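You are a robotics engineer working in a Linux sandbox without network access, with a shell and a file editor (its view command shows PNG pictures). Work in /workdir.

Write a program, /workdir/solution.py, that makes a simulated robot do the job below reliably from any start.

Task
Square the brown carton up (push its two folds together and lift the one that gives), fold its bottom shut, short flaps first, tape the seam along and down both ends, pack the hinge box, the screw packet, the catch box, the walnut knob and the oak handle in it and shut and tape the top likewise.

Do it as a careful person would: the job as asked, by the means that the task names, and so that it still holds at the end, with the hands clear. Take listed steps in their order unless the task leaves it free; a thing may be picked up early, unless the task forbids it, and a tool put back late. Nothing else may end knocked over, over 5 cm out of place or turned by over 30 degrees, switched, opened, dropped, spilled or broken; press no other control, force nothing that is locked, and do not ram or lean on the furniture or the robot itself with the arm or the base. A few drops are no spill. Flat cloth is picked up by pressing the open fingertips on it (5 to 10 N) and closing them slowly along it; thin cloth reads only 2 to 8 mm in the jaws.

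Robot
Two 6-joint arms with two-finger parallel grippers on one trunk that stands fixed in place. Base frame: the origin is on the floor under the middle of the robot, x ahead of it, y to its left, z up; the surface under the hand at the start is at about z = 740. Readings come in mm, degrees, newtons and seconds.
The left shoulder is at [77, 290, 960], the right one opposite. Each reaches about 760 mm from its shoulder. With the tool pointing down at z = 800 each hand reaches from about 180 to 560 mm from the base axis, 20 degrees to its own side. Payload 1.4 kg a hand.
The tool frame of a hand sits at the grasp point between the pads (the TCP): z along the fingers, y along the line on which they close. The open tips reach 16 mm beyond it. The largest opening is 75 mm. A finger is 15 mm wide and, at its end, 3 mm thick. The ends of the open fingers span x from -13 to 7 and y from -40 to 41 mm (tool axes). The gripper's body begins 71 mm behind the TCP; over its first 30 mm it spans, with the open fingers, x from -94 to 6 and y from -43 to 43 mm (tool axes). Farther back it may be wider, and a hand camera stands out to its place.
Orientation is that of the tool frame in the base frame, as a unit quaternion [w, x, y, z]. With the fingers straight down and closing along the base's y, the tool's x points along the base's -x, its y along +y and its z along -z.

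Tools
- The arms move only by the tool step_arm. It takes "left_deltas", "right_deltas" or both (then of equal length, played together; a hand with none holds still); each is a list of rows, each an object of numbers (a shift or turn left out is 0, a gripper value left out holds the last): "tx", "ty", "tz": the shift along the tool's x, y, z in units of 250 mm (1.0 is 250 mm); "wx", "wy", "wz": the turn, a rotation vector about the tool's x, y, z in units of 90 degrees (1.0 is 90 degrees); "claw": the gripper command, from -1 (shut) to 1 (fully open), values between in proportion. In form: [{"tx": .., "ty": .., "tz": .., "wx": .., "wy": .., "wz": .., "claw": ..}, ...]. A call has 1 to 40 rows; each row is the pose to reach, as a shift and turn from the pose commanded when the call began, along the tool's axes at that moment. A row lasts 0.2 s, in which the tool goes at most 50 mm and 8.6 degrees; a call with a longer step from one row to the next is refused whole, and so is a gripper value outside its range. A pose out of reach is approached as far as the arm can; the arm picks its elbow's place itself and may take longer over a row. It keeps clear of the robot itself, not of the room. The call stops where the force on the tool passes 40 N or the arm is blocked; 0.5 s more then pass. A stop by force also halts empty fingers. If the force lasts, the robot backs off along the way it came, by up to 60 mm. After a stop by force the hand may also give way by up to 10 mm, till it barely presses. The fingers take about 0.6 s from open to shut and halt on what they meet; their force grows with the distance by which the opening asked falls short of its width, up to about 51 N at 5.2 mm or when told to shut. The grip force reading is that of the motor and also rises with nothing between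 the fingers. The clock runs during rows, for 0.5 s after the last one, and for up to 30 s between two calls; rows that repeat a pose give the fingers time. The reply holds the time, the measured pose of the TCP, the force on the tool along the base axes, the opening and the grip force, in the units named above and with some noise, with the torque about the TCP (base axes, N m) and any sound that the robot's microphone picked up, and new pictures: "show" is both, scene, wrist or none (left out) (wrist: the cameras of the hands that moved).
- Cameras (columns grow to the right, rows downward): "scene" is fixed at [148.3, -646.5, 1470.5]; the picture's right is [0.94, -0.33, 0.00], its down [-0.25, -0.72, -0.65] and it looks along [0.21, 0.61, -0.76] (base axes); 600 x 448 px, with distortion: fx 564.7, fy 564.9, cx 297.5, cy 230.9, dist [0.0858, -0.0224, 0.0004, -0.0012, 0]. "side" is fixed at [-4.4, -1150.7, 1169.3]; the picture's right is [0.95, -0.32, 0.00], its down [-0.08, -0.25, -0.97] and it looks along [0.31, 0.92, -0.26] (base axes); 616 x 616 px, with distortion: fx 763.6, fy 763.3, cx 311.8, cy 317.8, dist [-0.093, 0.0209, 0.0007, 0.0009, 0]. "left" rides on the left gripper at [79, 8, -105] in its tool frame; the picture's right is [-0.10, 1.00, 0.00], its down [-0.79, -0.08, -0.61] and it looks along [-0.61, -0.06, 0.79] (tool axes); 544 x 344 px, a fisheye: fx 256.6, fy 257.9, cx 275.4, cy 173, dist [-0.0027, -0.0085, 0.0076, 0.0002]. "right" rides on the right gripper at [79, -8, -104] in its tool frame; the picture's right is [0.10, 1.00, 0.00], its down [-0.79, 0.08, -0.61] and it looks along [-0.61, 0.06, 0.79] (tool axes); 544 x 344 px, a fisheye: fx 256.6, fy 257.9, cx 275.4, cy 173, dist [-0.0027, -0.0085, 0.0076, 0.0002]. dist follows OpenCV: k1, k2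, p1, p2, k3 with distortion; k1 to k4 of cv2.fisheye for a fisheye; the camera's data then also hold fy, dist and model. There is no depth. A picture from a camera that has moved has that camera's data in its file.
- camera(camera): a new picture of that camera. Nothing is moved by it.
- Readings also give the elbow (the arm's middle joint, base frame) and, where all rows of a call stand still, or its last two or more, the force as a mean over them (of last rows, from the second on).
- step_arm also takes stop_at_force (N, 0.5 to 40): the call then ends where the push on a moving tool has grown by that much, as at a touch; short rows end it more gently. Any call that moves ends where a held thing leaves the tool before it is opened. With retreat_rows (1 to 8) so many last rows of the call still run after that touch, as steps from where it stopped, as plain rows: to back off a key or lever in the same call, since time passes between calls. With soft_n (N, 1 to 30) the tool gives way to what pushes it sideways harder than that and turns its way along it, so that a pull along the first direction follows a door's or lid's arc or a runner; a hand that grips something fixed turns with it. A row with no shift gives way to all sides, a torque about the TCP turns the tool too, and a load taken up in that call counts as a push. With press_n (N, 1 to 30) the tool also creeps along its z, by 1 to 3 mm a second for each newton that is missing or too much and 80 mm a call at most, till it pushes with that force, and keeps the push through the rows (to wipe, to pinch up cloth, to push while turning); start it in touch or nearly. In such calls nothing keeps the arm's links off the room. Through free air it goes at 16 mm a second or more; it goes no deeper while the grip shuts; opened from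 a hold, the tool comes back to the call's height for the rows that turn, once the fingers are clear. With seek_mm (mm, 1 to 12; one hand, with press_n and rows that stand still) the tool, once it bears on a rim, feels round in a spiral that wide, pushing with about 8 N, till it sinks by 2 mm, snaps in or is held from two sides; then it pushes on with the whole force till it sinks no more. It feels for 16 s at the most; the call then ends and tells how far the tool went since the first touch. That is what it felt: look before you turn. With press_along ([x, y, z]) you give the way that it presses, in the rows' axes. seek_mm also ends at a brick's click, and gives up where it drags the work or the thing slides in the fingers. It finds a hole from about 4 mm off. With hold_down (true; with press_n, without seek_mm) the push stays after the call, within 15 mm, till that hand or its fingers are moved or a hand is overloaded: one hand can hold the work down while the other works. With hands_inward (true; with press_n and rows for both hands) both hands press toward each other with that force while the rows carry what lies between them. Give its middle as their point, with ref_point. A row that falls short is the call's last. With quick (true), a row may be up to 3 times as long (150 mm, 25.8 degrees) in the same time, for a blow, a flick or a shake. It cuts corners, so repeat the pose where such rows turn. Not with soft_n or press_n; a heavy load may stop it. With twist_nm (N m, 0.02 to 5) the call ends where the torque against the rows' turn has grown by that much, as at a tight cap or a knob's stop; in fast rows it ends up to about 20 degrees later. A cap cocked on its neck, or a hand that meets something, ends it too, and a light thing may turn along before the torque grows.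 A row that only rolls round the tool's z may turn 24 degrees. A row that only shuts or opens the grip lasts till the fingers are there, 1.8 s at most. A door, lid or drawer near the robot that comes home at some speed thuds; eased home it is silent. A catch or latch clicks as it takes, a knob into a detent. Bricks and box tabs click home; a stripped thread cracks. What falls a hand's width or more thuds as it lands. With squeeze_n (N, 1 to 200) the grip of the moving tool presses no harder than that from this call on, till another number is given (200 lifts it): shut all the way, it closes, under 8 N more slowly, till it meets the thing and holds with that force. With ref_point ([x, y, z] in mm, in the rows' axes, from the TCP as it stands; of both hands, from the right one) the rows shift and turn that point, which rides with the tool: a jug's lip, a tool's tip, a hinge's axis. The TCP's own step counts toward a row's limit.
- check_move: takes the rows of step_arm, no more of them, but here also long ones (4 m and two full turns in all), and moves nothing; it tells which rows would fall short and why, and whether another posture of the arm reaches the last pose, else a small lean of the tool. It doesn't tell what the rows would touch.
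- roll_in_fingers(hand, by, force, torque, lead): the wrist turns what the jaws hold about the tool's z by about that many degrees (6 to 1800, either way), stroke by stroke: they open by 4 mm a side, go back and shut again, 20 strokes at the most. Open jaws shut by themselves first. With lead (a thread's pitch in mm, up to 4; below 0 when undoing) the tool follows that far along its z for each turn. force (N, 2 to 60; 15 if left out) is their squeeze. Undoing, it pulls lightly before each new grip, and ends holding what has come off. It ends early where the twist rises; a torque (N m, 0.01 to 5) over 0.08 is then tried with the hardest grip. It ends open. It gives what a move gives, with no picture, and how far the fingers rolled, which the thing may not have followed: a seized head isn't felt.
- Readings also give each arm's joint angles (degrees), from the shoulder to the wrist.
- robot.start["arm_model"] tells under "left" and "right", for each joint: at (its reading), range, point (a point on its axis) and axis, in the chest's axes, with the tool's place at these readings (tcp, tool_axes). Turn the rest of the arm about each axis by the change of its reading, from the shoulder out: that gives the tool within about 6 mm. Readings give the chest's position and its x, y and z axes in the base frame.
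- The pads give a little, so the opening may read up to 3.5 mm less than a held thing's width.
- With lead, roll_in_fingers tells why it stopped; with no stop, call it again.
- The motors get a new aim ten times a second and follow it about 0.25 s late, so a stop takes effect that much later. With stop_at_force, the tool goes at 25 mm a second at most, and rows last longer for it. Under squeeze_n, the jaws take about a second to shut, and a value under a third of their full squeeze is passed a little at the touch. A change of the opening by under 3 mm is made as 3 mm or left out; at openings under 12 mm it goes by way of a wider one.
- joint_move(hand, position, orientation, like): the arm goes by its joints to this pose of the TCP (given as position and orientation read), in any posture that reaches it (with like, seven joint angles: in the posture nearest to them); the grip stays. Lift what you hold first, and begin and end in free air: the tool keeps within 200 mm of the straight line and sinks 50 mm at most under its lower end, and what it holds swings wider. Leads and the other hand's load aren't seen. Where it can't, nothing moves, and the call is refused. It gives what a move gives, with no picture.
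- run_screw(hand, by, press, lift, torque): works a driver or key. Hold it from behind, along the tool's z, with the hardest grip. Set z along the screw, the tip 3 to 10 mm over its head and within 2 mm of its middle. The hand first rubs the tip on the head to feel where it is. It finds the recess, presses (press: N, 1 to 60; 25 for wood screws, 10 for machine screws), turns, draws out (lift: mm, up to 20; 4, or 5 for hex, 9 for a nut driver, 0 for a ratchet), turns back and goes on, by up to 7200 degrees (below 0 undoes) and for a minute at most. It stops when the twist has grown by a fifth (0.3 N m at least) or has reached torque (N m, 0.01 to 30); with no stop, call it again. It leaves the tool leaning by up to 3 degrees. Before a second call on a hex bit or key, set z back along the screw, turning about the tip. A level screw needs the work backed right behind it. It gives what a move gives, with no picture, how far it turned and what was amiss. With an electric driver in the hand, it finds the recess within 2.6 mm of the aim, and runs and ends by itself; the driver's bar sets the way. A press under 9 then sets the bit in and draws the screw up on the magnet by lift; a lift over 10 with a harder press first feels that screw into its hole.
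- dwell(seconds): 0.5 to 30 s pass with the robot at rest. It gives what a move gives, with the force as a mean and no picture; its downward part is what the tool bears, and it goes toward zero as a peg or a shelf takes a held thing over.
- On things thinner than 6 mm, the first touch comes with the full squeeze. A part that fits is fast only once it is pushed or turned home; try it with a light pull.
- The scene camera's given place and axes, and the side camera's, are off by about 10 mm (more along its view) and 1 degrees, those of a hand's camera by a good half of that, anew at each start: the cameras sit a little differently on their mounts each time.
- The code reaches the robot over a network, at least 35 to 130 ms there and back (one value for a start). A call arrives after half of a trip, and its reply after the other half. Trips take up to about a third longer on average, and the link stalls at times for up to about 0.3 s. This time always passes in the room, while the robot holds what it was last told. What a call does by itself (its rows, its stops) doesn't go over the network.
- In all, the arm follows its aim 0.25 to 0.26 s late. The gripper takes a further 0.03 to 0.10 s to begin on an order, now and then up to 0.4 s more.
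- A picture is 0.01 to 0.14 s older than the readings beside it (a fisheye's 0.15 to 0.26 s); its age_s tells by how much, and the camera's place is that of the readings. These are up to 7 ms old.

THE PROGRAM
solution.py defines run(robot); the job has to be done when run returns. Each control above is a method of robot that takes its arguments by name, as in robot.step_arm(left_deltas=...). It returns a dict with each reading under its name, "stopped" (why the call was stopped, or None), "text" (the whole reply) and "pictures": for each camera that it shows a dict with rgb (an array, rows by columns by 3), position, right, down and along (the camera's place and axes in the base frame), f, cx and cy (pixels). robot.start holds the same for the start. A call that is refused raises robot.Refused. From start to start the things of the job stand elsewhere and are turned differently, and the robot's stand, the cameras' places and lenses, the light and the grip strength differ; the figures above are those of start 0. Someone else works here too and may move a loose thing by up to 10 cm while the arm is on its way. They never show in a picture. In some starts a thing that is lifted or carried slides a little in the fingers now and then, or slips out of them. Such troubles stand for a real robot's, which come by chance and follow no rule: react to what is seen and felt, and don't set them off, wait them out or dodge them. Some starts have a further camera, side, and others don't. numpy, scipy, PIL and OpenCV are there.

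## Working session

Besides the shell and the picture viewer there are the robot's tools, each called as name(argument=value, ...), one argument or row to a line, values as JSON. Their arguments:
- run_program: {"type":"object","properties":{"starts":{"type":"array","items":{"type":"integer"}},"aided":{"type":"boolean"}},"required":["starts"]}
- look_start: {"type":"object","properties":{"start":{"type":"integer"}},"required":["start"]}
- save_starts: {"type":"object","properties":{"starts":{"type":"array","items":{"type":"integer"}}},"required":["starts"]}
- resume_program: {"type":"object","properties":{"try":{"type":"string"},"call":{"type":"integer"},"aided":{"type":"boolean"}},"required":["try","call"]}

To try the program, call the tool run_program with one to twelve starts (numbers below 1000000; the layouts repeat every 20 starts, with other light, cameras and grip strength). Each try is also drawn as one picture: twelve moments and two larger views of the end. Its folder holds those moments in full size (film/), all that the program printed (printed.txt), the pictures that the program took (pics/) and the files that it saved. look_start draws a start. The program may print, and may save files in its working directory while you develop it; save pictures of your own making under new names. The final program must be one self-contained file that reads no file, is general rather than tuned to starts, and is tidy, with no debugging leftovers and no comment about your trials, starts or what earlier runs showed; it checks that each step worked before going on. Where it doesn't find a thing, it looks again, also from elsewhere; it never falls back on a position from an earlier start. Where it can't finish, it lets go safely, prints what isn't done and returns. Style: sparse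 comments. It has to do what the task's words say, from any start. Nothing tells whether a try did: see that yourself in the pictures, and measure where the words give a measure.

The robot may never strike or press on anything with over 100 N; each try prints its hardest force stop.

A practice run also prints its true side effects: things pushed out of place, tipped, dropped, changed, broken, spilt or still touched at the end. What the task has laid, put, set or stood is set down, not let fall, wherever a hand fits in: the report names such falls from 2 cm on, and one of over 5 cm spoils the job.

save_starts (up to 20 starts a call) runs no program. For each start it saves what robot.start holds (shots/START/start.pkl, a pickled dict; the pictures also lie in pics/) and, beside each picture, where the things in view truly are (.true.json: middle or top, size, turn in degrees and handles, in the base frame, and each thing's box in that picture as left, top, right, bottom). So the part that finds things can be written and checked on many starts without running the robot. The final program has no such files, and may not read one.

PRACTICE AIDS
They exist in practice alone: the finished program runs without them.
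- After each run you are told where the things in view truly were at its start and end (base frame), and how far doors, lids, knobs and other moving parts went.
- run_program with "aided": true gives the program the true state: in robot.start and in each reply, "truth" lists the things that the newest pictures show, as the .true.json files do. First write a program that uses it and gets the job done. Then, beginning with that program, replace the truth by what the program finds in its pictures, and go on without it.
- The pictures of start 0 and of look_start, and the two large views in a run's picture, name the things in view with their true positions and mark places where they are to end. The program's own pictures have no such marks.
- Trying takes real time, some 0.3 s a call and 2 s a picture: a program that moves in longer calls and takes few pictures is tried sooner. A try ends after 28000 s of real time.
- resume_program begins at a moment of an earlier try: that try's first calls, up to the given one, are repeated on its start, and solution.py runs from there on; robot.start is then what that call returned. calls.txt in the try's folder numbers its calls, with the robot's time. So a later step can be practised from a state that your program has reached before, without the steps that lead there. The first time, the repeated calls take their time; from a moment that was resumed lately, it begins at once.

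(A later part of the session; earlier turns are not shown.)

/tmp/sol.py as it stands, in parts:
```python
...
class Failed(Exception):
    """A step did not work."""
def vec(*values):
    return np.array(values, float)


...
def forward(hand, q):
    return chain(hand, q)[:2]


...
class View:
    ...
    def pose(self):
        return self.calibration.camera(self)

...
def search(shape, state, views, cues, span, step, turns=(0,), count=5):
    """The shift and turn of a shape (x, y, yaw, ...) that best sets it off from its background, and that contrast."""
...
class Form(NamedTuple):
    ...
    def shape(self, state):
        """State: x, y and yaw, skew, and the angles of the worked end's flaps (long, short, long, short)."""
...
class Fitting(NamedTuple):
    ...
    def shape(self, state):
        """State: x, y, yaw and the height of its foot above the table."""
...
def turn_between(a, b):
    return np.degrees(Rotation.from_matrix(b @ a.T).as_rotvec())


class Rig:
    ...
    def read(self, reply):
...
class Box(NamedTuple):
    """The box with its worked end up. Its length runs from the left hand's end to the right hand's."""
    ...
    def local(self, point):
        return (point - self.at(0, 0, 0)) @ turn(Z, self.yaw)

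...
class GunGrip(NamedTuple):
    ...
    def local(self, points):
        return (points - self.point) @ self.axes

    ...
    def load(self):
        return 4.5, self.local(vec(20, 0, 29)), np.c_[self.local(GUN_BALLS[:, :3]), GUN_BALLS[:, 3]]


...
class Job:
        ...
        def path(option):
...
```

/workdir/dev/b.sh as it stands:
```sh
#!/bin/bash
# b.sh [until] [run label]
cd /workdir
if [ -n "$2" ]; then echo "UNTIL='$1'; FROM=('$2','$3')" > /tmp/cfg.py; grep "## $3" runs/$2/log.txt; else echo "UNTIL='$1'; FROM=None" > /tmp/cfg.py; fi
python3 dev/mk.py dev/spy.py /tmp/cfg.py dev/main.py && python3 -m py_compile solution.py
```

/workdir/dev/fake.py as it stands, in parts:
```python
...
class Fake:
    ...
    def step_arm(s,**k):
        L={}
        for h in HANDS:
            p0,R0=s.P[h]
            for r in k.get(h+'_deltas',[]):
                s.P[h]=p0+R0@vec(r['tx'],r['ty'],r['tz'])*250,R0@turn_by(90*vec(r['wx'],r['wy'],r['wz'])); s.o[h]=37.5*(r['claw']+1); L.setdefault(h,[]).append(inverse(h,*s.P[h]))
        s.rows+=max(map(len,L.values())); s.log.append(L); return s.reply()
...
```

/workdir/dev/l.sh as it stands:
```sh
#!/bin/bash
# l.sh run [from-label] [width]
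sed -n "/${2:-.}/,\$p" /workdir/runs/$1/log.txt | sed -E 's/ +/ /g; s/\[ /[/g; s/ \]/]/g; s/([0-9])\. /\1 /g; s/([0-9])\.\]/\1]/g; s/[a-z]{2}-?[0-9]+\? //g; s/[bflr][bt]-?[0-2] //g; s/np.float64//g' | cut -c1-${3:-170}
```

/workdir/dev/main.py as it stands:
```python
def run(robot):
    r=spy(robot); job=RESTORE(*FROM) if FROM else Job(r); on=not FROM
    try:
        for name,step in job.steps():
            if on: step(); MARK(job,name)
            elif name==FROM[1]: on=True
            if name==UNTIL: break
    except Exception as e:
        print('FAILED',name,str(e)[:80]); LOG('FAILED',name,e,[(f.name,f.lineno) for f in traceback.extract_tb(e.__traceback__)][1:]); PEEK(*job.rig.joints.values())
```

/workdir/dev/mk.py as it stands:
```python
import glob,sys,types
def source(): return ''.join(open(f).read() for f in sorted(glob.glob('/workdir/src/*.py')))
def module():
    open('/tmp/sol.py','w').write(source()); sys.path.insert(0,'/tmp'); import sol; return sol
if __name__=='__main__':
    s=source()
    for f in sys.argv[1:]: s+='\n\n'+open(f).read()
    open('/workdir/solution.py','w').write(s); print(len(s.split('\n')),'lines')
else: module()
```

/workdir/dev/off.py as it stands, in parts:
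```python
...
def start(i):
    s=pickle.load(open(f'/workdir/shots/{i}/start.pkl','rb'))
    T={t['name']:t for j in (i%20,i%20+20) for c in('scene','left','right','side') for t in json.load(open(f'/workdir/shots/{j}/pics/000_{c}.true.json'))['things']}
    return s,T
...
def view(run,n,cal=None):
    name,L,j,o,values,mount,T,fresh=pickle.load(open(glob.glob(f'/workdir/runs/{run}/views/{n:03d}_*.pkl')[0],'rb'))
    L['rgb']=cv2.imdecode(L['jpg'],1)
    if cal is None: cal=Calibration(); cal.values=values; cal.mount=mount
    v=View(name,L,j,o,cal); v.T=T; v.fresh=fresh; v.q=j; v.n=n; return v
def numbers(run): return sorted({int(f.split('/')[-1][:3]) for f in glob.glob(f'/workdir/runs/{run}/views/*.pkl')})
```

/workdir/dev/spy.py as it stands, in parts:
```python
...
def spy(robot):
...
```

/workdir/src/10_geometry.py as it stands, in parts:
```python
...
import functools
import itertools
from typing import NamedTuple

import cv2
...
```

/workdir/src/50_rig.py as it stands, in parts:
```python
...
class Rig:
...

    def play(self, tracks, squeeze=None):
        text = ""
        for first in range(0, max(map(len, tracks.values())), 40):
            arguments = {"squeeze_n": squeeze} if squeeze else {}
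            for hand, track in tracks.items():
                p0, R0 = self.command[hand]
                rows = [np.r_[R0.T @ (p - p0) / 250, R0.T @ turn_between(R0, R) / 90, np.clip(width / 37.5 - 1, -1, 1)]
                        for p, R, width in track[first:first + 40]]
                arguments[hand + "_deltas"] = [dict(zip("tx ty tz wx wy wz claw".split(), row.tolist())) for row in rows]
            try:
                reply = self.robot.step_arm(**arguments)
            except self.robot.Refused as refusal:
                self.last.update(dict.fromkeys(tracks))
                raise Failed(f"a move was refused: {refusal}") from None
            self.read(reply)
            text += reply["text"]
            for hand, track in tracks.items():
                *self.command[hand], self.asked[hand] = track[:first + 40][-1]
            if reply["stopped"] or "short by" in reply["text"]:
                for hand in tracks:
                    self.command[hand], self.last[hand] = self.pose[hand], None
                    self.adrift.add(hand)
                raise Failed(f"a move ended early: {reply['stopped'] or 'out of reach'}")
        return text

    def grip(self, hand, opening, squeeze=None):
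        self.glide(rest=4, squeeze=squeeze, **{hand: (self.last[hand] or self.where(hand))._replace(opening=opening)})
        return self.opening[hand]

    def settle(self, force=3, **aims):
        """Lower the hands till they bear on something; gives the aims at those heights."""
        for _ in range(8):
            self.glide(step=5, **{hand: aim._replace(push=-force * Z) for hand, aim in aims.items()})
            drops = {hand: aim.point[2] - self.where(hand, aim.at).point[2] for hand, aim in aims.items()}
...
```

```bash
cd /workdir && cat src/80_job.py
```

```text
# ---------------------------------------------------------------- the job

NEAR_RISE = 32
SLOTS = {"screw packet": (58, 0), "hinge box": (3, 0), "walnut knob": (-62, 0), "catch box": (3, 26),
         "oak handle": (-33, 0)}


def choose(options, spare, enough=12):
    """The first option with enough room to spare, else the roomiest."""
    best = None
    for option in options:
        room = spare(option)
        if room >= enough:
            return option, room
        if best is None or room > best[1]:
            best = option, room
    return best


class Job:
    def __init__(self, robot):
        self.rig = Rig(robot)
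        self.survey = Survey(self.rig)
        self.gun_home = None

    @property
    def box(self):
        return Box(*self.survey.box[:3], 0 if self.survey.form.lying else self.survey.form.rim)

    def spare(self, paths, *touched, load=None, other=None):
        solids = self.rig.obstacles("table", *touched) + [solid(0 * Z, -2e3, 2e3, -2e3, 2e3, -500, -14)]
        return min(self.rig.ease(hand, aim, solids, load, other) for hand, path in paths.items() for aim in path)

    def first_look(self):
        self.survey.calibrate()
        self.gun_home = self.survey.find_gun()
        self.survey.find_fittings(FITTINGS)

    # ------------------------------------------------------------ where to work

    def room_to_work(self, box, packing=False):
        """Room to spare in all that is still to be done to the box where it stands."""
        rig, load = self.rig, WORK_GRIP.load
        room = min(self.spare(both(box.short, (-35, 52, 20), (38, -36), (11, -36, 17)), "carton"),
                   self.spare(both(box.long, (90, 52), (23, 6)), "carton"))
        if room < -10:
            return room
        gun = [box.roll(WORK_GRIP, *step) for step in ((130, -45, 90), (-108, -46, NEAR_RISE), (-108, -46, 62))]
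        beside = rig.spheres("right", rig.posture("right", box.roll(WORK_GRIP, -85, 14, 42)), 22, load)
        sides = rim_points(placed(box, block(-95, 95, -65, 65, 20, 20)[:1, :] * 0 + block(-95, 95, -65, 65, 20, 20)[4]), 5)
        room = min(room, self.spare({"right": gun}, "carton", "gun", load=load),
                   self.spare({"left": [box.hold(30, 4)]}, "carton", other=beside),
                   distances(sides.reshape(-1, 3), rig.obstacles("table", "carton")).min() - 30)
        if packing:
            room = min(room, self.spare({"left": [box.inside(58, -20, -50, 20), box.inside(3, -20, -20, 12),
                                                  box.inside(-62, -20, -50, -5), box.inside(-15, -15, 105, 20)]},
                                        "carton"))
        return room

    def workplace(self, form):
        spots = [Box(x, y, yaw, form.rim) for x in range(370, 460, 20) for y in range(-180, -10, 20) for yaw in (-44, -48)]
        box, room = choose(spots, lambda box: self.room_to_work(box, form == UPRIGHT), np.inf)
        LOG("workplace", box, room)
        return box

    def carry(self, goal, height):
        """Take the box by its end walls between both hands and put it elsewhere."""
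        rig, box = self.rig, self.box
        box, goal = box._replace(rim=height), goal._replace(rim=height)
        rig.travel(**{hand: box.end(hand, 0, 25, 40) for hand in HANDS})
        rig.glide(step=8, **both(box.end, (0, 0, 15), (0, 0), (0, 0, 0, 6), (0, 12, 0, 6)))
        self.bear(box, goal, 0, 12)
        rig.glide(step=8, **both(goal.end, (0, -1, 0, 6), (0, 0), (0, 15, 40)))
        self.survey.find_box(self.survey.form, np.r_[goal[:3], self.survey.box[3:]])

    def bear(self, box, goal, across, up):
        stations = [Box(*between) for between in np.linspace(box, goal, 5)[1:]]
        self.rig.glide(step=10, **{hand: [station.end(hand, across, up, 0, 6) for station in stations] for hand in HANDS})

    # ------------------------------------------------------------ squaring up

    def square(self):
        for up in (3, 5, 1, 6, 2):
            folds = self.reach_folds()
            if self.lift_fold(folds, up):
                break
            self.rig.glide(**{hand: [self.rig.where(hand), self.rig.where(hand).moved(70 * Z)] for hand in HANDS})
        else:
            raise Failed("the carton's fold did not give")
        self.rig.glide(step=6, spin=2, **both(
            folds.squeeze, (40, 10), (50, 8), (60, 7), (70, 6), (80, 5), (86, 5), (86, 4, 3, 12, 130, 1),
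            (86, 4, 3, 24, 130, 1), (86, 4, 3, 36, 130, 1), (88, 4, 3, 36, 120, 2), (92, 4, 3, 36, 108, 5),
            (100, 3, 4, 36, 106, 9)))
        PEEK("cradle", self.rig.force["right"])
        self.rig.glide(step=25, left=[folds.aim("left", -130, 20), folds.aim("left", -180, 130)])
        self.rig.glide(step=6, right=[folds.squeeze("right", angle, 0, 6, 36, 108, 10) for angle in (110, 120, 130, 138)])
        self.rig.wait(4)
        PEEK("over", self.rig.force["right"])
        self.rig.glide(step=8, right=[*(folds.squeeze("right", angle, 0, 6, 36, 108, 3) for angle in range(130, 80, -10)),
                                      folds.aim("right", 130, 190, opening=36)])
        self.survey.find_box(SLEEVE, np.r_[folds.flat, np.zeros(5)])

    def reach_folds(self):
        rig, flat = self.rig, self.survey.find_flat()
        folds = Folds(flat, {}, dict.fromkeys(HANDS, 2))
        for hand in HANDS:
            def spare(swing):
                trial = folds._replace(swing={hand: swing})
                return self.spare({hand: [trial.squeeze(hand, *step) for step in ((0, 0), (0, 24), (90, 5))]
                                   + [trial.aim(hand, 65 - 178 * SIDE[hand], up) for up in (0, 50)]}, "carton")
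            folds.swing[hand], room = choose(range(0, 61, 6), spare, 10)
            LOG("swing", hand, folds.swing[hand], room)
        outside = {hand: folds.aim(hand, 65 - 178 * SIDE[hand], 4) for hand in HANDS}
        rig.travel(**{hand: aim.moved(45 * Z) for hand, aim in outside.items()})
        for hand, aim in rig.settle(**outside).items():
            folds.floor[hand] = aim.point[2] - TABLE
        LOG("floor", *folds.floor.values(), *rig.force.values())
        return folds

    def lift_fold(self, folds, up):
        rig, frame = self.rig, Box(*folds.flat, folds.floor["right"])
        rig.glide(step=5, left=folds.aim("left", -108, 1), right=folds.aim("right", 236, up))
        for force, rise in ((10, 1), (18, 3), (24, 6), (28, 9), (28, 13)):
            rig.glide(step=6, spin=2, **both(folds.squeeze, *[(0, 0, up)] * (rise == 1), (0, force, up + rise)))
            stop, tip = (frame.local(rig.where(hand).point) for hand in HANDS)
            PEEK("push", force, stop, tip, *rig.force.values())
            if stop[0] > -70 or tip[0] - stop[0] < 295:
                return False
            if tip[2] > 12:
                break
        rig.glide(step=6, spin=2, **both(folds.squeeze, (6, 22), (10, 20), (15, 17), (22, 14), (30, 12)))
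        stop, tip = (frame.local(rig.where(hand).point) for hand in HANDS)
        PEEK("thirty", stop, tip, *rig.force.values())
        return tip[2] > 35 and abs(np.hypot(tip[0] - stop[0] - 190, tip[2]) - 130) < 14

    # ------------------------------------------------------------ standing the box up and turning it over

    def upend(self, form):
        """Pinch the lying box's upper flap, lift till the box hangs from it, and set it down at the workplace."""
        rig, goal = self.rig, self.workplace(form)
        height = form.rim + FLAP - 12

        def path(option):
            pitch, swing, along = option
            box, (skew, _, _, flap, _) = self.box, self.survey.box[3:]
            top, edge = 2 * HALF_WIDTH * heading(skew)[1], (FLAP - 12) * heading(flap)[0]
            grasp = box.pinch(along + top[0] / 2, -WALL / 2 - edge[0], top[1] + 2 - edge[1], pitch, swing, 60)
            between, clear = Box(*np.mean([box, goal], axis=0)[:3], 0), np.hypot(height, 132) + 12
            return [grasp.backed(50), grasp, box.pinch(along, -77, clear - 42, 35, swing),
                    between.pinch(along, 55, clear, 8, swing), goal.pinch(along, 66, FLAP + 16, 5, swing),
                    goal.pinch(along, 66, FLAP - 14, 3, swing)]

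        options = list(itertools.product((55, 45), (35, 50), (-20, 0)))
        option, room = choose(options, lambda option: self.spare({"left": path(option)}, "carton"), 16)
        LOG("pinch", option, room)
        if room < 12:
            self.carry(self.lying_place(), 95)
            option, room = choose(options, lambda option: self.spare({"left": path(option)}, "carton"), 16)
        before, grasp, *lift, down = path(option)
        self.survey.park("right")
        rig.travel(left=before)
        rig.glide(left=grasp)
        rig.grip("left", 0, 25)
        PEEK("pinched", rig.opening["left"], rig.force["left"])
        if rig.opening["left"] < 1:
            raise Failed("the flap is not between the fingers")
        rig.glide(step=15, spin=4, left=lift)
        PEEK("hang", rig.force["left"])
        rig.glide(step=8, left=down)
        PEEK("down", rig.force["left"])
        rig.grip("left", 50)
        rig.glide(step=20, left=down._replace(opening=50).backed(70))
        self.survey.find_box(form, np.r_[goal[:3], self.survey.box[3:]])

    def lying_place(self):
        """Where the lying box clears the placard and its flap is easy to pinch."""
        reach = self.survey.form.rim - WALL / 2

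        def spare(box):
            corners = np.array([box.at(along, reach, 0) for along in (-95, 0, 95)])
            return min(self.spare({"left": [box.pinch(0, -102, 132, 45, 35, 60).backed(50)]}, "carton"),
                       distances(corners, self.rig.room["placard"]).min())

        return choose([Box(x, -110, -88, 0) for x in range(420, 350, -10)], spare, 30)[0]

    def tip_over(self):
        """Lift the taped box by two off-centre points, so that it swings onto its side."""
        rig, box, goal = self.rig, self.box._replace(rim=0), self.lying_place()
        rig.travel(**{hand: box.end(hand, -38, 123, 40) for hand in HANDS})
        rig.glide(step=7, **both(box.end, (-38, 100, 18), (-38, 100), (-38, 100, 0, 6)))
        PEEK("squeezed", *rig.force.values())
        rig.glide(step=6, **both(box.end, (0, 154, 0, 6)))
        PEEK("lifted", *rig.force.values())
        self.bear(box, goal, -16, 154)
        rig.glide(step=7, **both(goal.end, (-16, 103, 0, 6)))
        PEEK("lying", *rig.force.values())
        rig.glide(step=7, **both(goal.end, (-16, 103), (-16, 120, 40)))
        self.survey.find_box(ON_ITS_SIDE, np.r_[goal[:3], np.zeros(5)])

    # ------------------------------------------------------------ flaps

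    def fold_short_flaps(self):
        """Fold both in at once, and crease them by closing the jaws on wall and flap."""
        rig, box = self.rig, self.box
        rig.travel(left=box.short("left", -50, 100, 20), right=box.short("right", -45, 52, 20, across=-110))
        rig.glide(step=20, **both(box.short, (-38, 52, 20)))
        PEEK("ready", *rig.force.values())
        rig.glide(step=10, **both(box.short, (0, 48, 30, 2), (20, 42, 50, 5, 2), (35, 30, 65, 3, 5), (42, 8, 75, 0, 6),
                                  (40, -15, 75, -2, 5), (38, -36, 75, -4, 4)))
        PEEK("in", *rig.force.values())
        widths = (45, 32, 17) if self.survey.form == INVERTED else (40, 32)
        rig.glide(rest=3, squeeze=200, **both(box.short, *[(width - 6, -36, width) for width in widths]))
        rig.wait(6)
        PEEK("pliers", *rig.force.values(), *rig.opening.values())
        rig.glide(rest=3, **both(box.short, (42, -34)))
        rig.glide(**both(box.short, (38, 26, 70), (-30, 40, 20)))
        rig.glide(step=25, left=box.short("left", -50, 100, 20), right=box.short("right", -45, 45, 20, across=-130))
        self.survey.box[[5, 7]] = 85
        self.survey.find_box()

    def fold_long_flaps(self):
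        rig, box = self.rig, self.box
        rig.travel(left=box.long("left", 115, 60), right=box.long("right", 130, 60))
        rig.glide(step=8, **both(box.long, (95, 50), (68, 52, 1), (58, 51, 5, 1), (50, 48, 6, 2), (40, 44, 6, 4),
                                 (33, 39, 5, 6), (27, 28, 4, 8), (24, 18, 2, 10), (23, 6, 0, 12)))
        rig.wait(6)
        PEEK("pressed", *[box.local(rig.where(hand).point) for hand in HANDS], *rig.force.values())
        rig.glide(step=15, **both(box.long, (45, 55), (100, 75)))
        self.survey.box[[4, 6]] = 50
        self.survey.find_box()

    # ------------------------------------------------------------ the tape gun

    def take_gun(self, grip):
        rig, survey = self.rig, self.survey
        for _ in range(4):
            before = survey.gun
            rig.travel(right=grip.aim(before, 90, 60))
            if not survey.match_gun([rig.look("right")], before, 24):
                survey.find_gun()
            elif norm(survey.gun[:2] - before[:2]) < 12:
                break
        rig.glide(step=15, right=[grip.aim(survey.gun, up, 60) for up in (50, 0)])
        if not 17 < rig.grip("right", 0, 200) < 27:
            raise Failed("the gun's handle is not between the fingers")
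        LOG("gun held", rig.opening["right"], rig.force["right"])
        rig.load["right"] = grip.load
        del rig.room["gun"]

    def lay_gun(self, grip, state):
        rig = self.rig
        rig.glide(step=8, right=[grip.aim(state, 15), grip.aim(state, 1)])
        rig.load["right"] = None
        rig.glide(right=grip.aim(state, 1))
        LOG("gun laid", rig.force["right"])
        rig.grip("right", 60)
        rig.glide(step=20, right=grip.aim(state, 90, 60))
        self.survey.gun, rig.room["gun"] = state, gun_solids(state)

    def shift_gun(self, goal):
        """Lay the gun elsewhere, by a grip that suits both places."""
        grips = [GunGrip(vec(-48, -17, 25), lean(0, tilt)) for tilt in (15, 25, 35, 5)]
        grip, room = choose(grips, lambda grip: self.spare(
            {"right": [grip.aim(state, up, 60) for state in (self.survey.gun, goal) for up in (0, 90)]}, "gun"))
        LOG("shift", goal, room)
        self.take_gun(grip)
        start = self.survey.gun
        change = np.r_[goal[:2] - start[:2], wrap(goal[2] - start[2])]
        self.rig.glide(right=[grip.aim(start + share * change, 30) for share in (0, 0.5, 1)])
        self.lay_gun(grip, goal)

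    def ready_gun(self):
        """Turn the gun where it lies till the wrist can take it the way it tapes."""
        gun = self.survey.find_gun()
        solids = self.rig.obstacles("table", "gun")

        def spare(state):
            return min(self.spare({"right": [WORK_GRIP.aim(state, up, 60) for up in (0, 90)]}, "gun"),
                       (distances(placed(state, GUN_BALLS[:, :3]), solids) - GUN_BALLS[:, 3]).min() - 20)

        changes = sorted(itertools.product((0, -30, -60, -90), (0, -25, 25), range(0, 71, 5)),
                         key=lambda change: norm(vec(*change) * (0.5, 0.5, 1)))
        goal, room = choose([gun + change for change in changes], spare, 14)
        LOG("ready", goal - gun, room)
        if norm(goal - gun):
            self.shift_gun(goal)

    def tape(self):
        rig, box, grip = self.rig, self.box, WORK_GRIP

        def roll(*steps, step=8):
            return rig.glide(step=step, spin=4, right=[box.roll(grip, *values) for values in steps])

        def peek(label):
            PEEK(label, box.local(rig.where("left").point), rig.force["left"],
                 box.local(rig.where("right", grip.local(ROLLER)).point), rig.force["right"])

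        self.take_gun(grip)
        spot = self.survey.gun
        rig.glide(step=15, right=grip.aim(spot, 90))
        rig.travel(left=box.straddle(80, opening=50))
        rig.glide(step=8, left=[box.straddle(50, 0, 50), box.straddle(28, 4, 50), box.straddle(15, 10, 44),
                                box.straddle(5, 18)])
        rig.travel(right=box.roll(grip, 150, -20, 90, across=-30))
        rig.look("right")
        roll((130, -46, 90), step=15)
        peek("over")
        roll((110, -46, 90, -6))
        peek("press")
        roll((110, -5, 88, -6))
        peek("up")
        roll((106, 10, 84, -4), (99, 19, 80, -2, 2), (87, 18, 76, -2, 8), (50, 17, 72, -3, 12))
        peek("top")
        rig.glide(step=25, left=[box.straddle(3, along=-68), box.straddle(30, along=-75, across=20),
                                 box.hold(110, 40, along=-40, swing=25), box.hold(90, 40)])
        roll((0, 15, 60, -3, 10), (-40, 15, 50, -3, 10), (-75, 15, 42, -3, 10), step=10)
        rig.glide(step=10, left=[box.hold(20, 25), box.hold(20, 4, 16)])
        peek("end")
        roll((-95, 12, 38, -2, 6), (-106, 3, 35, 0, 4), (-108, -12, NEAR_RISE, 4, 3), (-108, -14, NEAR_RISE, 9),
             (-108, -46, NEAR_RISE, 9), step=6)
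        peek("down")
        roll((-108, -46, 48, 7), (-108, -46, 62, 7))
        peek("cut")
        roll((-140, -44, 55))
        rig.glide(step=25, left=[box.hold(30, 30), box.hold(150, 80, along=-10, swing=25)])
        rig.glide(step=25, right=[box.roll(grip, -130, 50, 60), box.roll(grip, 60, 50, 70, across=-80)])
        rig.travel(right=grip.aim(spot, 90))
        self.lay_gun(grip, spot)
        self.survey.box[4:] = 90
        self.survey.find_box()
        self.survey.overlook("left", box.at(-95, 0, -20), 1, (220, 280), box.way(0.8, 0, -0.6))
        self.survey.overlook("right", box.at(95, 0, -20), 1, (220, 280), box.way(-0.8, 0, -0.6))

    # ------------------------------------------------------------ packing

    def grasp_of(self, fitting):
        state, (length, width, height) = self.survey.fittings[fitting], fitting.size
        az = azimuth(placed(state, 0 * Z) - SHOULDER["left"])
        yaws = (az, az - 40, az + 40) if length == width else (state[2], state[2] + 180)

        def aim(option):
            yaw, tilt, sway = option
            ahead = heading(yaw)[0]
            point = placed(state, (state[3] + height - 15) * Z) - max(0, length / 2 - 32) * ahead
            return Aim(point, turn(ahead, sway) @ lean(yaw, tilt), width + 26 - abs(sway) / 4)

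        options = sorted(itertools.product(yaws, range(-12, 61, 8), range(-32, 33, 8)),
                         key=lambda option: abs(option[1] - 12) + 3 * abs(option[2]) + abs(wrap(option[0] - az)) / 20)
        option, room = choose(options, lambda option: self.spare(
            {"left": [aim(option), aim(option).backed(45).moved(25 * Z)]}, fitting), 8)
        LOG("grasp", fitting.name, vec(*option), room)
        return aim(option)

    def pack(self, fitting):
        rig, survey, (length, width, height) = self.rig, self.survey, fitting.size
        for _ in range(4):
            before = survey.fittings[fitting]
            rig.travel(left=self.grasp_of(fitting).backed(45).moved(25 * Z)._replace(opening=75))
            if not survey.match_fitting(fitting, [rig.look("left")], before, 24):
                survey.find_fittings([fitting])
            elif norm(survey.fittings[fitting][:2] - before[:2]) < 12:
                break
        grasp = self.grasp_of(fitting)
        rig.glide(left=[grasp.backed(35), grasp])
        held = rig.grip("left", 0, 15)
        LOG("held", held, rig.force["left"])
        rig.glide(step=20, left=grasp.backed(30).moved(50 * Z))
        del rig.room[fitting]
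        rig.load["left"] = 1, 15 * Z, np.array([[x * (length - width) / 2, 0, 15, width / 2 + 8] for x in (-1, 0, 1)])
        box, (along, base) = self.box, SLOTS[fitting.name]
        low, sway = 8 + base + height - box.rim, np.clip(along / 4, -12, 15)

        def inside(along, across, up, sway):
            return choose([box.inside(along, across, up, sway + more) for more in range(40)],
                          lambda aim: rig.ease("left", aim, rig.room["body"]), 4)[0]

        way = [inside(-15, -15, 112, 12), inside(0.3 * along - 5, -17, 45, sway / 2), inside(along, -20, low + 32, sway)]
        rig.travel(left=way[0])
        rig.glide(step=15, left=way[1:])
        last = rig.settle(2, left=inside(along, -20, low + 20, sway))["left"]
        PEEK("low", box.local(last.point), low, rig.force["left"], WHERE(fitting.name))
        LOG(WHERE(fitting.name))
        rig.grip("left", width + 10)
        rig.load["left"] = None
        rig.glide(step=20, left=[aim._replace(opening=width + 10) for aim in way[::-1]])

    def steps(self):
        yield "look round", self.first_look
        yield "square", self.square
        yield "stand", lambda: self.upend(INVERTED)
        yield "ready", self.ready_gun
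        yield "shorts", self.fold_short_flaps
        yield "longs", self.fold_long_flaps
        yield "tape", self.tape
        yield "tip", self.tip_over
        yield "upend", lambda: (self.upend(UPRIGHT), self.survey.park("right"))
        for fitting in FITTINGS:
            yield fitting.name, functools.partial(self.pack, fitting)
        yield "topshorts", lambda: (self.survey.find_box(), self.fold_short_flaps())
        yield "toplongs", self.fold_long_flaps
        yield "toptape", self.tape
        yield "gunback", lambda: self.shift_gun(self.gun_home)
```

```bash
cd /workdir && dev/b.sh && cat dev/off.py
```

```text
1602 lines
import sys; sys.path.insert(0,'/workdir/dev')
import mk,pickle,json,time; from sol import *
np.set_printoptions(precision=1,suppress=True,linewidth=200)
def tool(r,h): w=r[h+'_orientation']; return vec(*r[h+'_position']),Rotation.from_quat([*w[1:],w[0]]).as_matrix()
def mkview(name,c,r,cal): return View(name,c,{h:inverse(h,*tool(r,h)) for h in HANDS},{h:r[h+'_opening'] for h in HANDS},cal)
def start(i):
    s=pickle.load(open(f'/workdir/shots/{i}/start.pkl','rb'))
    T={t['name']:t for j in (i%20,i%20+20) for c in('scene','left','right','side') for t in json.load(open(f'/workdir/shots/{j}/pics/000_{c}.true.json'))['things']}
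    return s,T
def draw(v,faces,col=(0,255,0),im=None):
    im=v.lens['rgb'][...,::-1].copy() if im is None else im
    for o in project(v.lens,v.pose,rim_points(faces,6)).reshape(len(faces),-1,2):
        o=o[o[:,0]>-1e3]
        if len(o)>1: cv2.polylines(im,[np.int32(o*8)],True,col,1,cv2.LINE_AA,3)
    return im
def mont(ims,cols,size=(408,258),labels=None):
    ims=[cv2.resize(np.uint8(np.nan_to_num(i,nan=.25)*255)[...,None].repeat(3,2) if i.ndim==2 else i,size,interpolation=cv2.INTER_AREA) for i in ims]
    for i,l in zip(ims,labels or []): cv2.putText(i,str(l),(3,16),0,.5,(0,255,255),2)
    while len(ims)%cols: ims.append(ims[0]*0)
    cv2.imwrite('/workdir/v/m.png',np.vstack([np.hstack(ims[i:i+cols]) for i in range(0,len(ims),cols)]))
def survey(run):
    V,values,mount,flat,T=pickle.load(open(f'/workdir/runs/{run}/survey.pkl','rb'))
    cal=Calibration(); cal.values=values; cal.mount=mount
    return [View(*v,cal) for v in V],cal,flat,T
import glob,sol
def LOG(*a): print(*[f'{x:.2f}' if isinstance(x,(float,np.floating)) else x for x in a])
sol.LOG=sol.PEEK=LOG; sol.TRUE=sol.BOX=sol.WHERE=lambda *a:""
def view(run,n,cal=None):
    name,L,j,o,values,mount,T,fresh=pickle.load(open(glob.glob(f'/workdir/runs/{run}/views/{n:03d}_*.pkl')[0],'rb'))
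    L['rgb']=cv2.imdecode(L['jpg'],1)
    if cal is None: cal=Calibration(); cal.values=values; cal.mount=mount
    v=View(name,L,j,o,cal); v.T=T; v.fresh=fresh; v.q=j; v.n=n; return v
def numbers(run): return sorted({int(f.split('/')[-1][:3]) for f in glob.glob(f'/workdir/runs/{run}/views/*.pkl')})
```

run_program(
  starts=[1],
  aided=true,
)

```text
start 1: the program ran to its end; ended at 257 s after 112 calls; force stops 0; side effects: fit carton right is still touched; fit carton left is still touched; fit carton left bottom is still touched; fit carton right bottom is still touched; picture: runs/066_start1/film.png
truly, at the start (base frame, mm): brown carton middle [423.0, -116.0, 742.0], turned -93.0 degrees; hinge box middle [612.0, 183.0, 761.0], turned -51.0 degrees; brown carton inside top [381.0, -114.0, 808.0], turned -93.0 degrees; screw packet middle [549.0, 113.0, 763.0], turned -40.0 degrees; catch box middle [477.0, 187.0, 759.0], turned -47.0 degrees; walnut knob middle [535.0, 262.0, 765.0], turned -135.0 degrees; oak handle middle [441.0, 288.0, 760.0], turned -129.0 degrees; brown carton front bottom flap middle [342.0, -112.0, 742.0], turned to 0.0 degrees (shut 90.0, open 0.0); brown carton left bottom flap middle [347.0, -82.0, 748.0], turned to 0.0 degrees (shut 90.0, open 0.0); brown carton back bottom flap middle [335.0, -241.0, 750.0], turned to 0.0 degrees (shut 90.0, open 0.0); brown carton left wall middle [424.0, -86.0, 748.0], turned to 2.0 degrees (shut 90.0, open 0.0); brown carton back wall middle [417.0, -245.0, 750.0], turned to 178.0 degrees (shut 90.0, open 0.0); brown carton right bottom flap middle [338.0, -272.0, 744.0], turned to -0.0 degrees (shut 90.0, open 0.0); brown carton right wall middle [415.0, -276.0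, 744.0], turned to 2.0 degrees (shut 90.0, open 0.0); brown carton left top flap middle [502.0, -89.0, 748.0], turned to 0.0 degrees (shut 90.0, open 0.0); brown carton front top flap middle [504.0, -120.0, 742.0], turned to 0.0 degrees (shut 90.0, open 0.0)
truly, at the end (base frame, mm): brown carton middle [336.0, -165.0, 871.0], turned -46.0 degrees; hinge box middle [612.0, 183.0, 761.0], turned -51.0 degrees; brown carton inside top [380.0, -113.0, 910.0], turned -46.0 degrees; screw packet middle [549.0, 113.0, 763.0], turned -40.0 degrees; catch box middle [477.0, 187.0, 759.0], turned -47.0 degrees; walnut knob middle [535.0, 262.0, 765.0], turned -135.0 degrees; oak handle middle [441.0, 288.0, 760.0], turned -129.0 degrees; brown carton left wall middle [319.0, -52.0, 854.0], turned to 87.5 degrees (shut 90.0, open 0.0); brown carton left bottom flap middle [324.0, -57.0, 868.0], turned to 164.2 degrees (shut 90.0, open 0.0); brown carton right wall middle [452.0, -189.0, 883.0], turned to 87.5 degrees (shut 90.0, open 0.0); brown carton right bottom flap middle [447.0, -183.0, 894.0], turned to 169.4 degrees (shut 90.0, open 0.0); brown carton right top flap middle [458.0, -200.0, 807.0], turned to -0.0 degrees (shut 90.0, open 0.0); brown carton left top flap middle [325.0, -63.0, 777.0], turned to 0.0 degrees (shut 90.0, open 0.0); brown carton back wall middle [435.0, -76.0, 866.0], turned to 92.5 degrees (shut 90.0, open 0.0); brown carton front bottom flap middle [329.0, -155.0, 951.0], turned to -1.4 degrees (shut 90.0, open 0.0); brown carton front top flap middle [342.0, -176.0, 790.0], turned to 1.0 degrees (shut 90.0, open 0.0)
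truly, parts that move: brown carton front bottom flap turns from 90 (shut) to 0 (open) degrees: 0 at the start, -1.5 to 0.7 on the way, -1.4 at the end; brown carton left bottom flap turns from 90 (shut) to 0 (open) degrees: 0 at the start, 0 to 164.3 on the way, 164.2 at the end; brown carton back bottom flap turns from 90 (shut) to 0 (open) degrees: 0 at the start, -13.4 to 3.6 on the way, -5.5 at the end; brown carton left wall turns from 90 (shut) to 0 (open) degrees: 2 at the start, 2 to 135 on the way, 87.5 at the end; brown carton back wall turns from 90 (shut) to 0 (open) degrees: 178 at the start, 45 to 178 on the way, 92.5 at the end; brown carton right bottom flap turns from 90 (shut) to 0 (open) degrees: -0 at the start, -0 to 169.5 on the way, 169.4 at the end; brown carton right wall turns from 90 (shut) to 0 (open) degrees: 2 at the start, 2 to 135 on the way, 87.5 at the end; brown carton left top flap turns from 90 (shut) to 0 (open) degrees: 0 at the start, 0 to 0 on the way, 0 at the end
FAILED shorts a move ended early: stopped in row 10 (left hand): the held thing left the tool;
```

```bash
cd /workdir && dev/l.sh 066_start1 . 230
```

```text
0 room [650.2 -251 -83.2] [394.2 420.5 -87.7]
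38 calibrated [421 -116.3 -92.8] 0.97 [-0.8 1.5 3.7 -3.1 -0.3 -1.6] | C[423, -116, 742] y-93 t0 lw2 rw2 
38 room [649.8 -243.1 -83.5] [401.9 421.5 -88.5]
40 gun [441.1 -569.5 21.5] 0.82 0.93 | [438, -567, 769] 22 t0
42 screw packet [542.9 114.6 140.6 9.7] 0.63 1.00 | [549, 113, 763] -40 t0
42 hinge box [609.9 181.3 130 7.1] 0.78 1.00 | [612, 183, 761] -51 t0
42 walnut knob [531.7 262.2 7.4 6.3] 0.91 1.00 | [535, 262, 765] -135 t0
42 catch box [479.9 180.5 133 6.3] 0.69 0.76 | [477, 187, 759] -47 t0
42 oak handle [441.2 286.6 47.5 7.8] 0.70 0.86 | [441, 288, 760] -129 t0
42 ## look round 110
47 flat [420.4 -115.8 -92.8] 0.95 | C[423, -116, 742] y-93 t0 lw2 rw2 
47 swing left 0 13.63
47 swing right 0 13.63
52 floor 0.46 0.20 [-1.6 3.1 6.2] [0.1 -2 5.4]
55 push 10 [-97.7 -0.9 1.2] [222.9 -0.3 5.3] [1.9 11.5 7.4] [-1.4 -9.7 0.1] | C[425, -112, 742] y-93 t0 lw2 rw2 
57 push 18 [-96.2 -1 1.4] [223.4 1.7 7] [2.7 18.7 8.8] [-2.4 -18 1] | C[426, -113, 742] y-93 t0 lw3 rw3 
59 push 24 [-95.7 -0.8 0.8] [223 0.3 9.3] [-0.5 25.6 9.2] [-0.4 -25.8 0.7] | C[426, -113, 742] y-93 t0 lw4 rw4 
61 push 28 [-94.9 -0.5 1] [222.9 -1.4 12] [3.6 28.9 12.1] [-0.9 -30.6 1.3] | C[426, -113, 742] y-94 t0 lw5 rw5 
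63 push 28 [-94.9 -0.5 1] [222.2 -2.2 17.4] [3.4 29.2 10.6] [-3.1 -27.3 2.1] | C[426, -113, 742] y-94 t0 lw8 rw8 
65 thirty [-94.6 1.4 0.5] [207.8 -2 66.2] [0.2 12.4 6.7] [0.3 -12.2 4] | C[426, -114, 742] y-94 t0 lw30 rw30 
67 cradle [1.2 -0.8 8.6] | C[428, -116, 744] y-93 t1 lw107 rw107 
71 over [0.1 -5.8 19] | C[427, -110, 742] y-93 t0 lw135 rw135 
77 box [427.2 -113.9 -93.5 -3.3 -6.5 -7.6 -6.5 1.5] 0.84 | [427 -114.5] -93.0 | C[427, -115, 742] y-93 t0 lw90 rw90 
77 ## square 224
77 workplace Box(x=390, y=-140, yaw=-48, rim=162) 25.03
77 pinch (55, 35, -20) 33.44
82 pinched 9.90 [0.2 0.3 2] | C[432, -116, 742] y-92 t0 bb-13 lw88 rw88 
84 hang [1.6 -1.3 0.7] | C[347, -159, 851] y-47 t77 bb-8 lw82 rw82 
86 down [2.3 -2.3 6.5] | C[337, -167, 854] y-47 t90 bb4 lw80 rw80 
93 box [389.5 -132.5 -48.2 -9.8 -3.5 -3 -6.1 1.1] 0.94 | [391.5 -131.5] -46.7 | C[336, -169, 854] y-47 t90 bb-5 lw80 rw80 
93 ## stand 273
95 gun [442.1 -571.5 21.6] 0.69 0.73 | [438, -567, 769] 22 t0
95 ready [0 0 5] 21.28
95 shift [442.1 -571.5 26.6] 23.41
97 gun [442.6 -570.6 20.7] 0.97 0.88 | [438, -567, 769] 22 t0
99 gun held 21.80 [-1.7 2.3 4.4]
102 gun laid [3.1 -0.8 2]
104 ## ready 303
108 ready [0.6 -0.7 -0.8] [-2.1 0.1 -1.4] | C[336, -169, 854] y-47 t90 bb-5 lw80 rw80 
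110 in [0.1 0.6 1.4] [-2.3 0.1 2.9] | C[342, -177, 854] y-47 t90 bb-6 lb157 rb136 lw87 rw87 
111 > stopped in row 10 (left hand): the held thing left the tool; the commanded pose is now the measured one
111 FAILED shorts a move ended early: stopped in row 10 (left hand): the held thing left the tool; the commanded pose is now the measured one [('fold_short_flaps', 1332), ('glide', 654), ('play', 678)]
112 [-54.2 21.9 108.9 27 10.9 -98.9] [12.3 25 96.7 46.3 10.3 -25.9] | C[336, -165, 871] y-46 t92 lb164 rb169 lw88 rw88 
```

View /workdir/runs/066_start1/film.png

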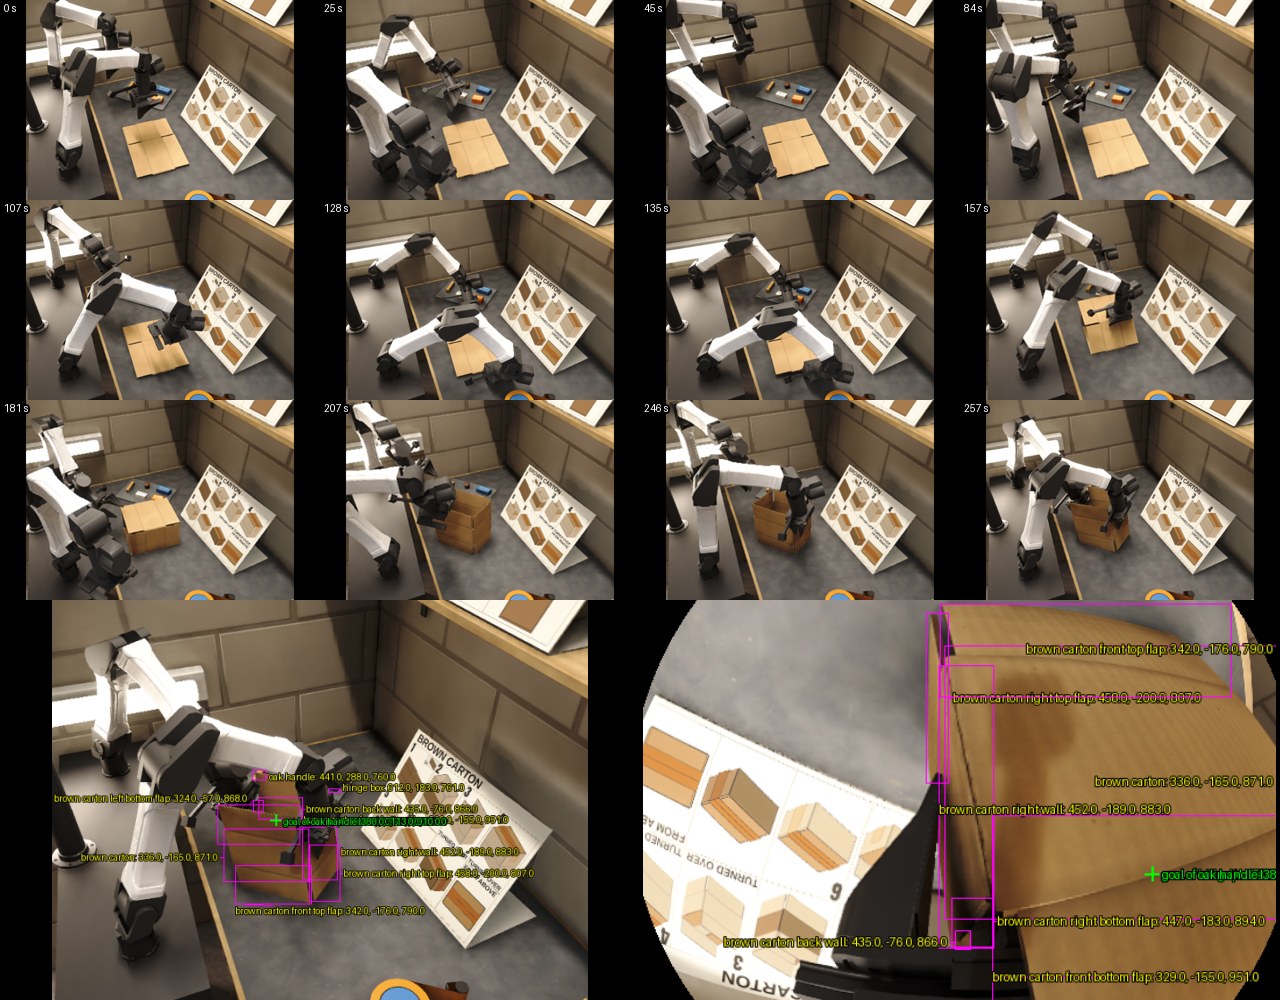

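```bash
cd /workdir && cat > /tmp/a.py <<'E'
import sys; sys.path.insert(0,'dev')
from off import *
ims=[]
for n in (108,110):
    v=view('066_start1',n) if n in numbers('066_start1') else None
print(numbers('066_start1')[-8:])
for h,q in (('left',vec(-54.2,21.9,108.9,27,10.9,-98.9)),('right',vec(12.3,25,96.7,46.3,10.3,-25.9))):
    p,R=forward(h,q); print(p,Box(389.5,-132.5,-48.2,162).local(p+16*R[:,2]))
E
python3 /tmp/a.py; ls runs/066_start1/pics | tail -8; tail -5 runs/066_start1/calls.txt | cut -c1-300; grep -n "def shorts" -A22 dev/job.py
```

```text
[74, 76, 77, 90, 92, 93, 95, 97]
[309.5 -65.2 865.5] [-97.2 -12.4 -51. ]
[ 431.8 -207.9  877.6] [ 83.5 -14.4 -39.8]
119_right.json
119_right.png
132_scene.json
132_scene.png
134_scene.json
134_scene.png
136_scene.json
136_scene.png
108 248.7 s camera
109 253.9 s step_arm
110 254.0 s camera
111 256.9 s step_arm
112 257.0 s camera
53:def shorts(b,C,psi,rim=902):
54-    a,l=axes(psi); C=A(C[0],C[1],rim-4)
55-    def pl(h,s,z,W=75,F=0,Fz=0,lat=0):
56-        n=a if h=='left' else -a; ap,tilt=(25,10) if h=='left' else (0,17)
57-        R=rot(np.cross(n,Z),ap)@lean(psi+90,tilt); yi=R[:,1]*np.sign(R[:,1]@n)
58-        return loaded(b,h,C-92.5*n+(lat-16)*l+s*n+z*Z-yi*W/2,R,F*n-Fz*Z,W)
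59-    def two(*ws,**kw): b.go(**{h:[pl(h,*w) for w in ws] for h in HANDS},v=0,**kw)
60-    swing(b,left=pl('left',-50,100,20),right=pl('right',-45,52,20,lat=-110)); two((-35,52,20)); st(b,'ready')
61-    two((0,48,30,2),(20,42,50,5,2),(35,30,65,3,5),step=10); st(b,'half')
62-    two((42,8,75,0,6),(40,-15,75,-2,5),(38,-36,75,-4,4),step=10); st(b,'in')
63-    two(*[(W-6,-36,W) for W in (45,32,17)],hold=2); b.dwell(6); st(b,'pliers')
64-    two((42,-34),hold=3); two((38,26,70),(-30,40,20),step=12); st(b,'shorts'); b.save('shorts')
65-    b.go(right=pl('right',-45,45,20,lat=-130),v=0)
66-def rel(p,C,psi): a,l=axes(psi); d=p-C; return A(d@a,d@l,d[2])
67-def longs(b,C,psi,rim=902):
68-    a,l=axes(psi); C=A(C[0],C[1],rim)
69-    def pose(h,lat,z,Fh=0,Fv=0):
70-        s=1 if h=='left' else -1
71-        R=lean(psi-50,58) if h=='left' else lean(psi+90,58)
72-        return loaded(b,h,C+s*l*lat+z*Z,R,-s*l*Fh-Fv*Z,0 if h=='left' else 75)
73-    def two(*ws,**kw): b.go(**{h:[pose(h,*w) for w in ws] for h in HANDS},v=0,**kw)
74-    R=lean(psi-10,45); b.go(left=(tcp(C-150*a+100*l+70*Z,R),R,0),v=0)
75-    swing(b,left=pose('left',115,60),right=pose('right',150,60)); two((90,52))
```

```bash
cd /workdir && cat > dev/pc.py <<'E'
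"""pc.py run x0 y0 x1 y1 scale cols files... -> v/m.png (crops of pics/NNN_cam.png; -k = k-th last scene picture)"""
import sys,cv2,numpy as np,glob
run=sys.argv[1]; x0,y0,x1,y1=map(int,sys.argv[2:6]); s=float(sys.argv[6]); cols=int(sys.argv[7]); ims=[]
calls=open(f'/workdir/runs/{run}/calls.txt').read().split('\n')
cams=[int(l.split()[0]) for l in calls if l.endswith('camera')]
files=[f for f in sorted(glob.glob(f'/workdir/runs/{run}/pics/*.png'),key=lambda f:int(f.split('/')[-1].split('_')[0])) if not f.split('/')[-1].startswith('000')]
M=dict(zip(cams[::-1],files[::-1]))
for a in sys.argv[8:]:
    im=cv2.imread(M[int(a)])[y0:y1,x0:x1]; c=np.zeros((y1-y0,x1-x0,3),np.uint8); c[:im.shape[0],:im.shape[1]]=im
    c=cv2.resize(c,None,fx=s,fy=s,interpolation=cv2.INTER_CUBIC if s>1 else cv2.INTER_AREA); cv2.putText(c,a,(3,16),0,.5,(0,255,255),2); ims.append(c)
while len(ims)%cols: ims.append(ims[0]*0)
cv2.imwrite('/workdir/v/m.png',np.vstack([np.hstack(ims[i:i+cols]) for i in range(0,len(ims),cols)]))
E
python3 dev/pc.py 066_start1 180 150 400 400 1.6 3 108 110 112
```

```text
(no output)
```

View /workdir/v/m.png

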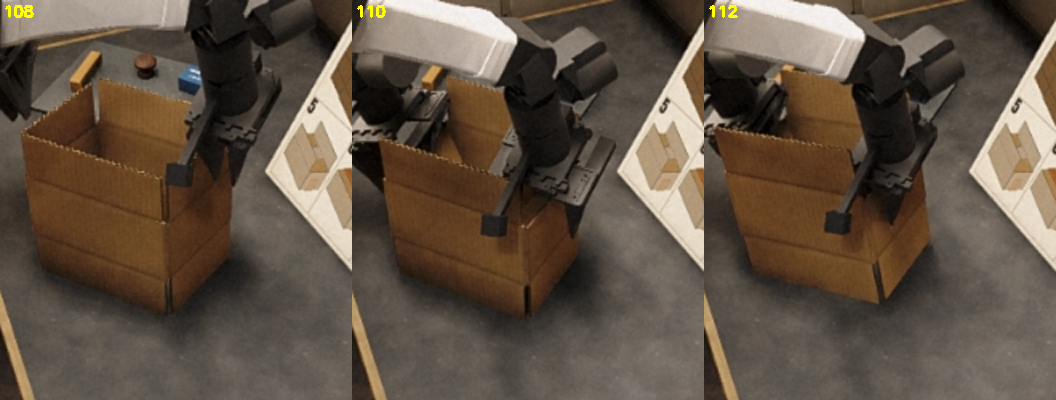

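```bash
cd /workdir && cat > dev/ed.py <<'E'
import glob
def sub(old,new,count=1):
    hits=[f for f in glob.glob('/workdir/src/*.py')+glob.glob('/workdir/dev/spy.py')+glob.glob('/workdir/dev/main.py') if old in open(f).read()]
    assert len(hits)==1 and (count==0 or open(hits[0]).read().count(old)==count),(hits,old[:60],[open(h).read().count(old) for h in hits])
    s=open(hits[0]).read(); open(hits[0],'w').write(s.replace(old,new))
def method(name,new,file=None):
    """replace a def (method or function) by name"""
    import re
    hits=[]
    for f in glob.glob('/workdir/src/'+(file or '')+'*.py'):
        s=open(f).read()
        for m in re.finditer(r'^( *)def '+name+r'\(',s,re.M): hits.append((f,s,m))
    assert len(hits)==1,(name,[h[0] for h in hits])
    f,s,m=hits[0]; lines=s[m.start():].split('\n'); n=len(m.group(1)); k=1
    while k<len(lines) and (not lines[k].strip() or len(lines[k])-len(lines[k].lstrip())>n): k+=1
    while not lines[k-1].strip(): k-=1
    new=new.strip('\n')
    rest='\n'.join(lines[k:])
    open(f,'w').write(s[:m.start()]+(new+'\n'+rest if new else rest.lstrip('\n')))
E
cat > /tmp/e.py <<'E'
import sys; sys.path.insert(0,'/workdir/dev')
from ed import *
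sub("import itertools\n","import itertools\nimport re\n")
method('play','''
    def play(self, tracks, squeeze=None):
        text = ""
        while any(tracks.values()):
            arguments = {"squeeze_n": squeeze} if squeeze else {}
            for hand, track in tracks.items():
                p0, R0 = self.command[hand]
                rows = [np.r_[R0.T @ (p - p0) / 250, R0.T @ turn_between(R0, R) / 90, np.clip(width / 37.5 - 1, -1, 1)]
                        for p, R, width in track[:40]]
                arguments[hand + "_deltas"] = [dict(zip("tx ty tz wx wy wz claw".split(), row.tolist())) for row in rows]
            before = dict(self.opening)
            try:
                reply = self.robot.step_arm(**arguments)
            except self.robot.Refused as refusal:
                self.last.update(dict.fromkeys(tracks))
                raise Failed(f"a move was refused: {refusal}") from None
            self.read(reply)
            text += reply["text"]
            stop, played = reply["stopped"] or ("out of reach" if "short by" in reply["text"] else None), 40
            for hand, track in tracks.items():
                *self.command[hand], self.asked[hand] = track[:40][-1]
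                if stop:
                    self.command[hand] = self.pose[hand]
                    self.adrift.add(hand)
            if stop:
                lost = any(self.load[hand] and self.opening[hand] < before[hand] - 8 for hand in tracks)
                if lost or "left the tool" not in stop:
                    self.last.update(dict.fromkeys(tracks))
                    raise Failed(f"a move ended early: {stop}")
                played = int(re.search(r"\\d+", stop + " 40").group())
            tracks = {hand: track[played:] or track[-1:] * 2 * bool(stop) for hand, track in tracks.items()}
        return text
''')
E
python3 /tmp/e.py && dev/b.sh "" 066_start1 ready
```

```text
104 ## ready 303
1610 lines
```

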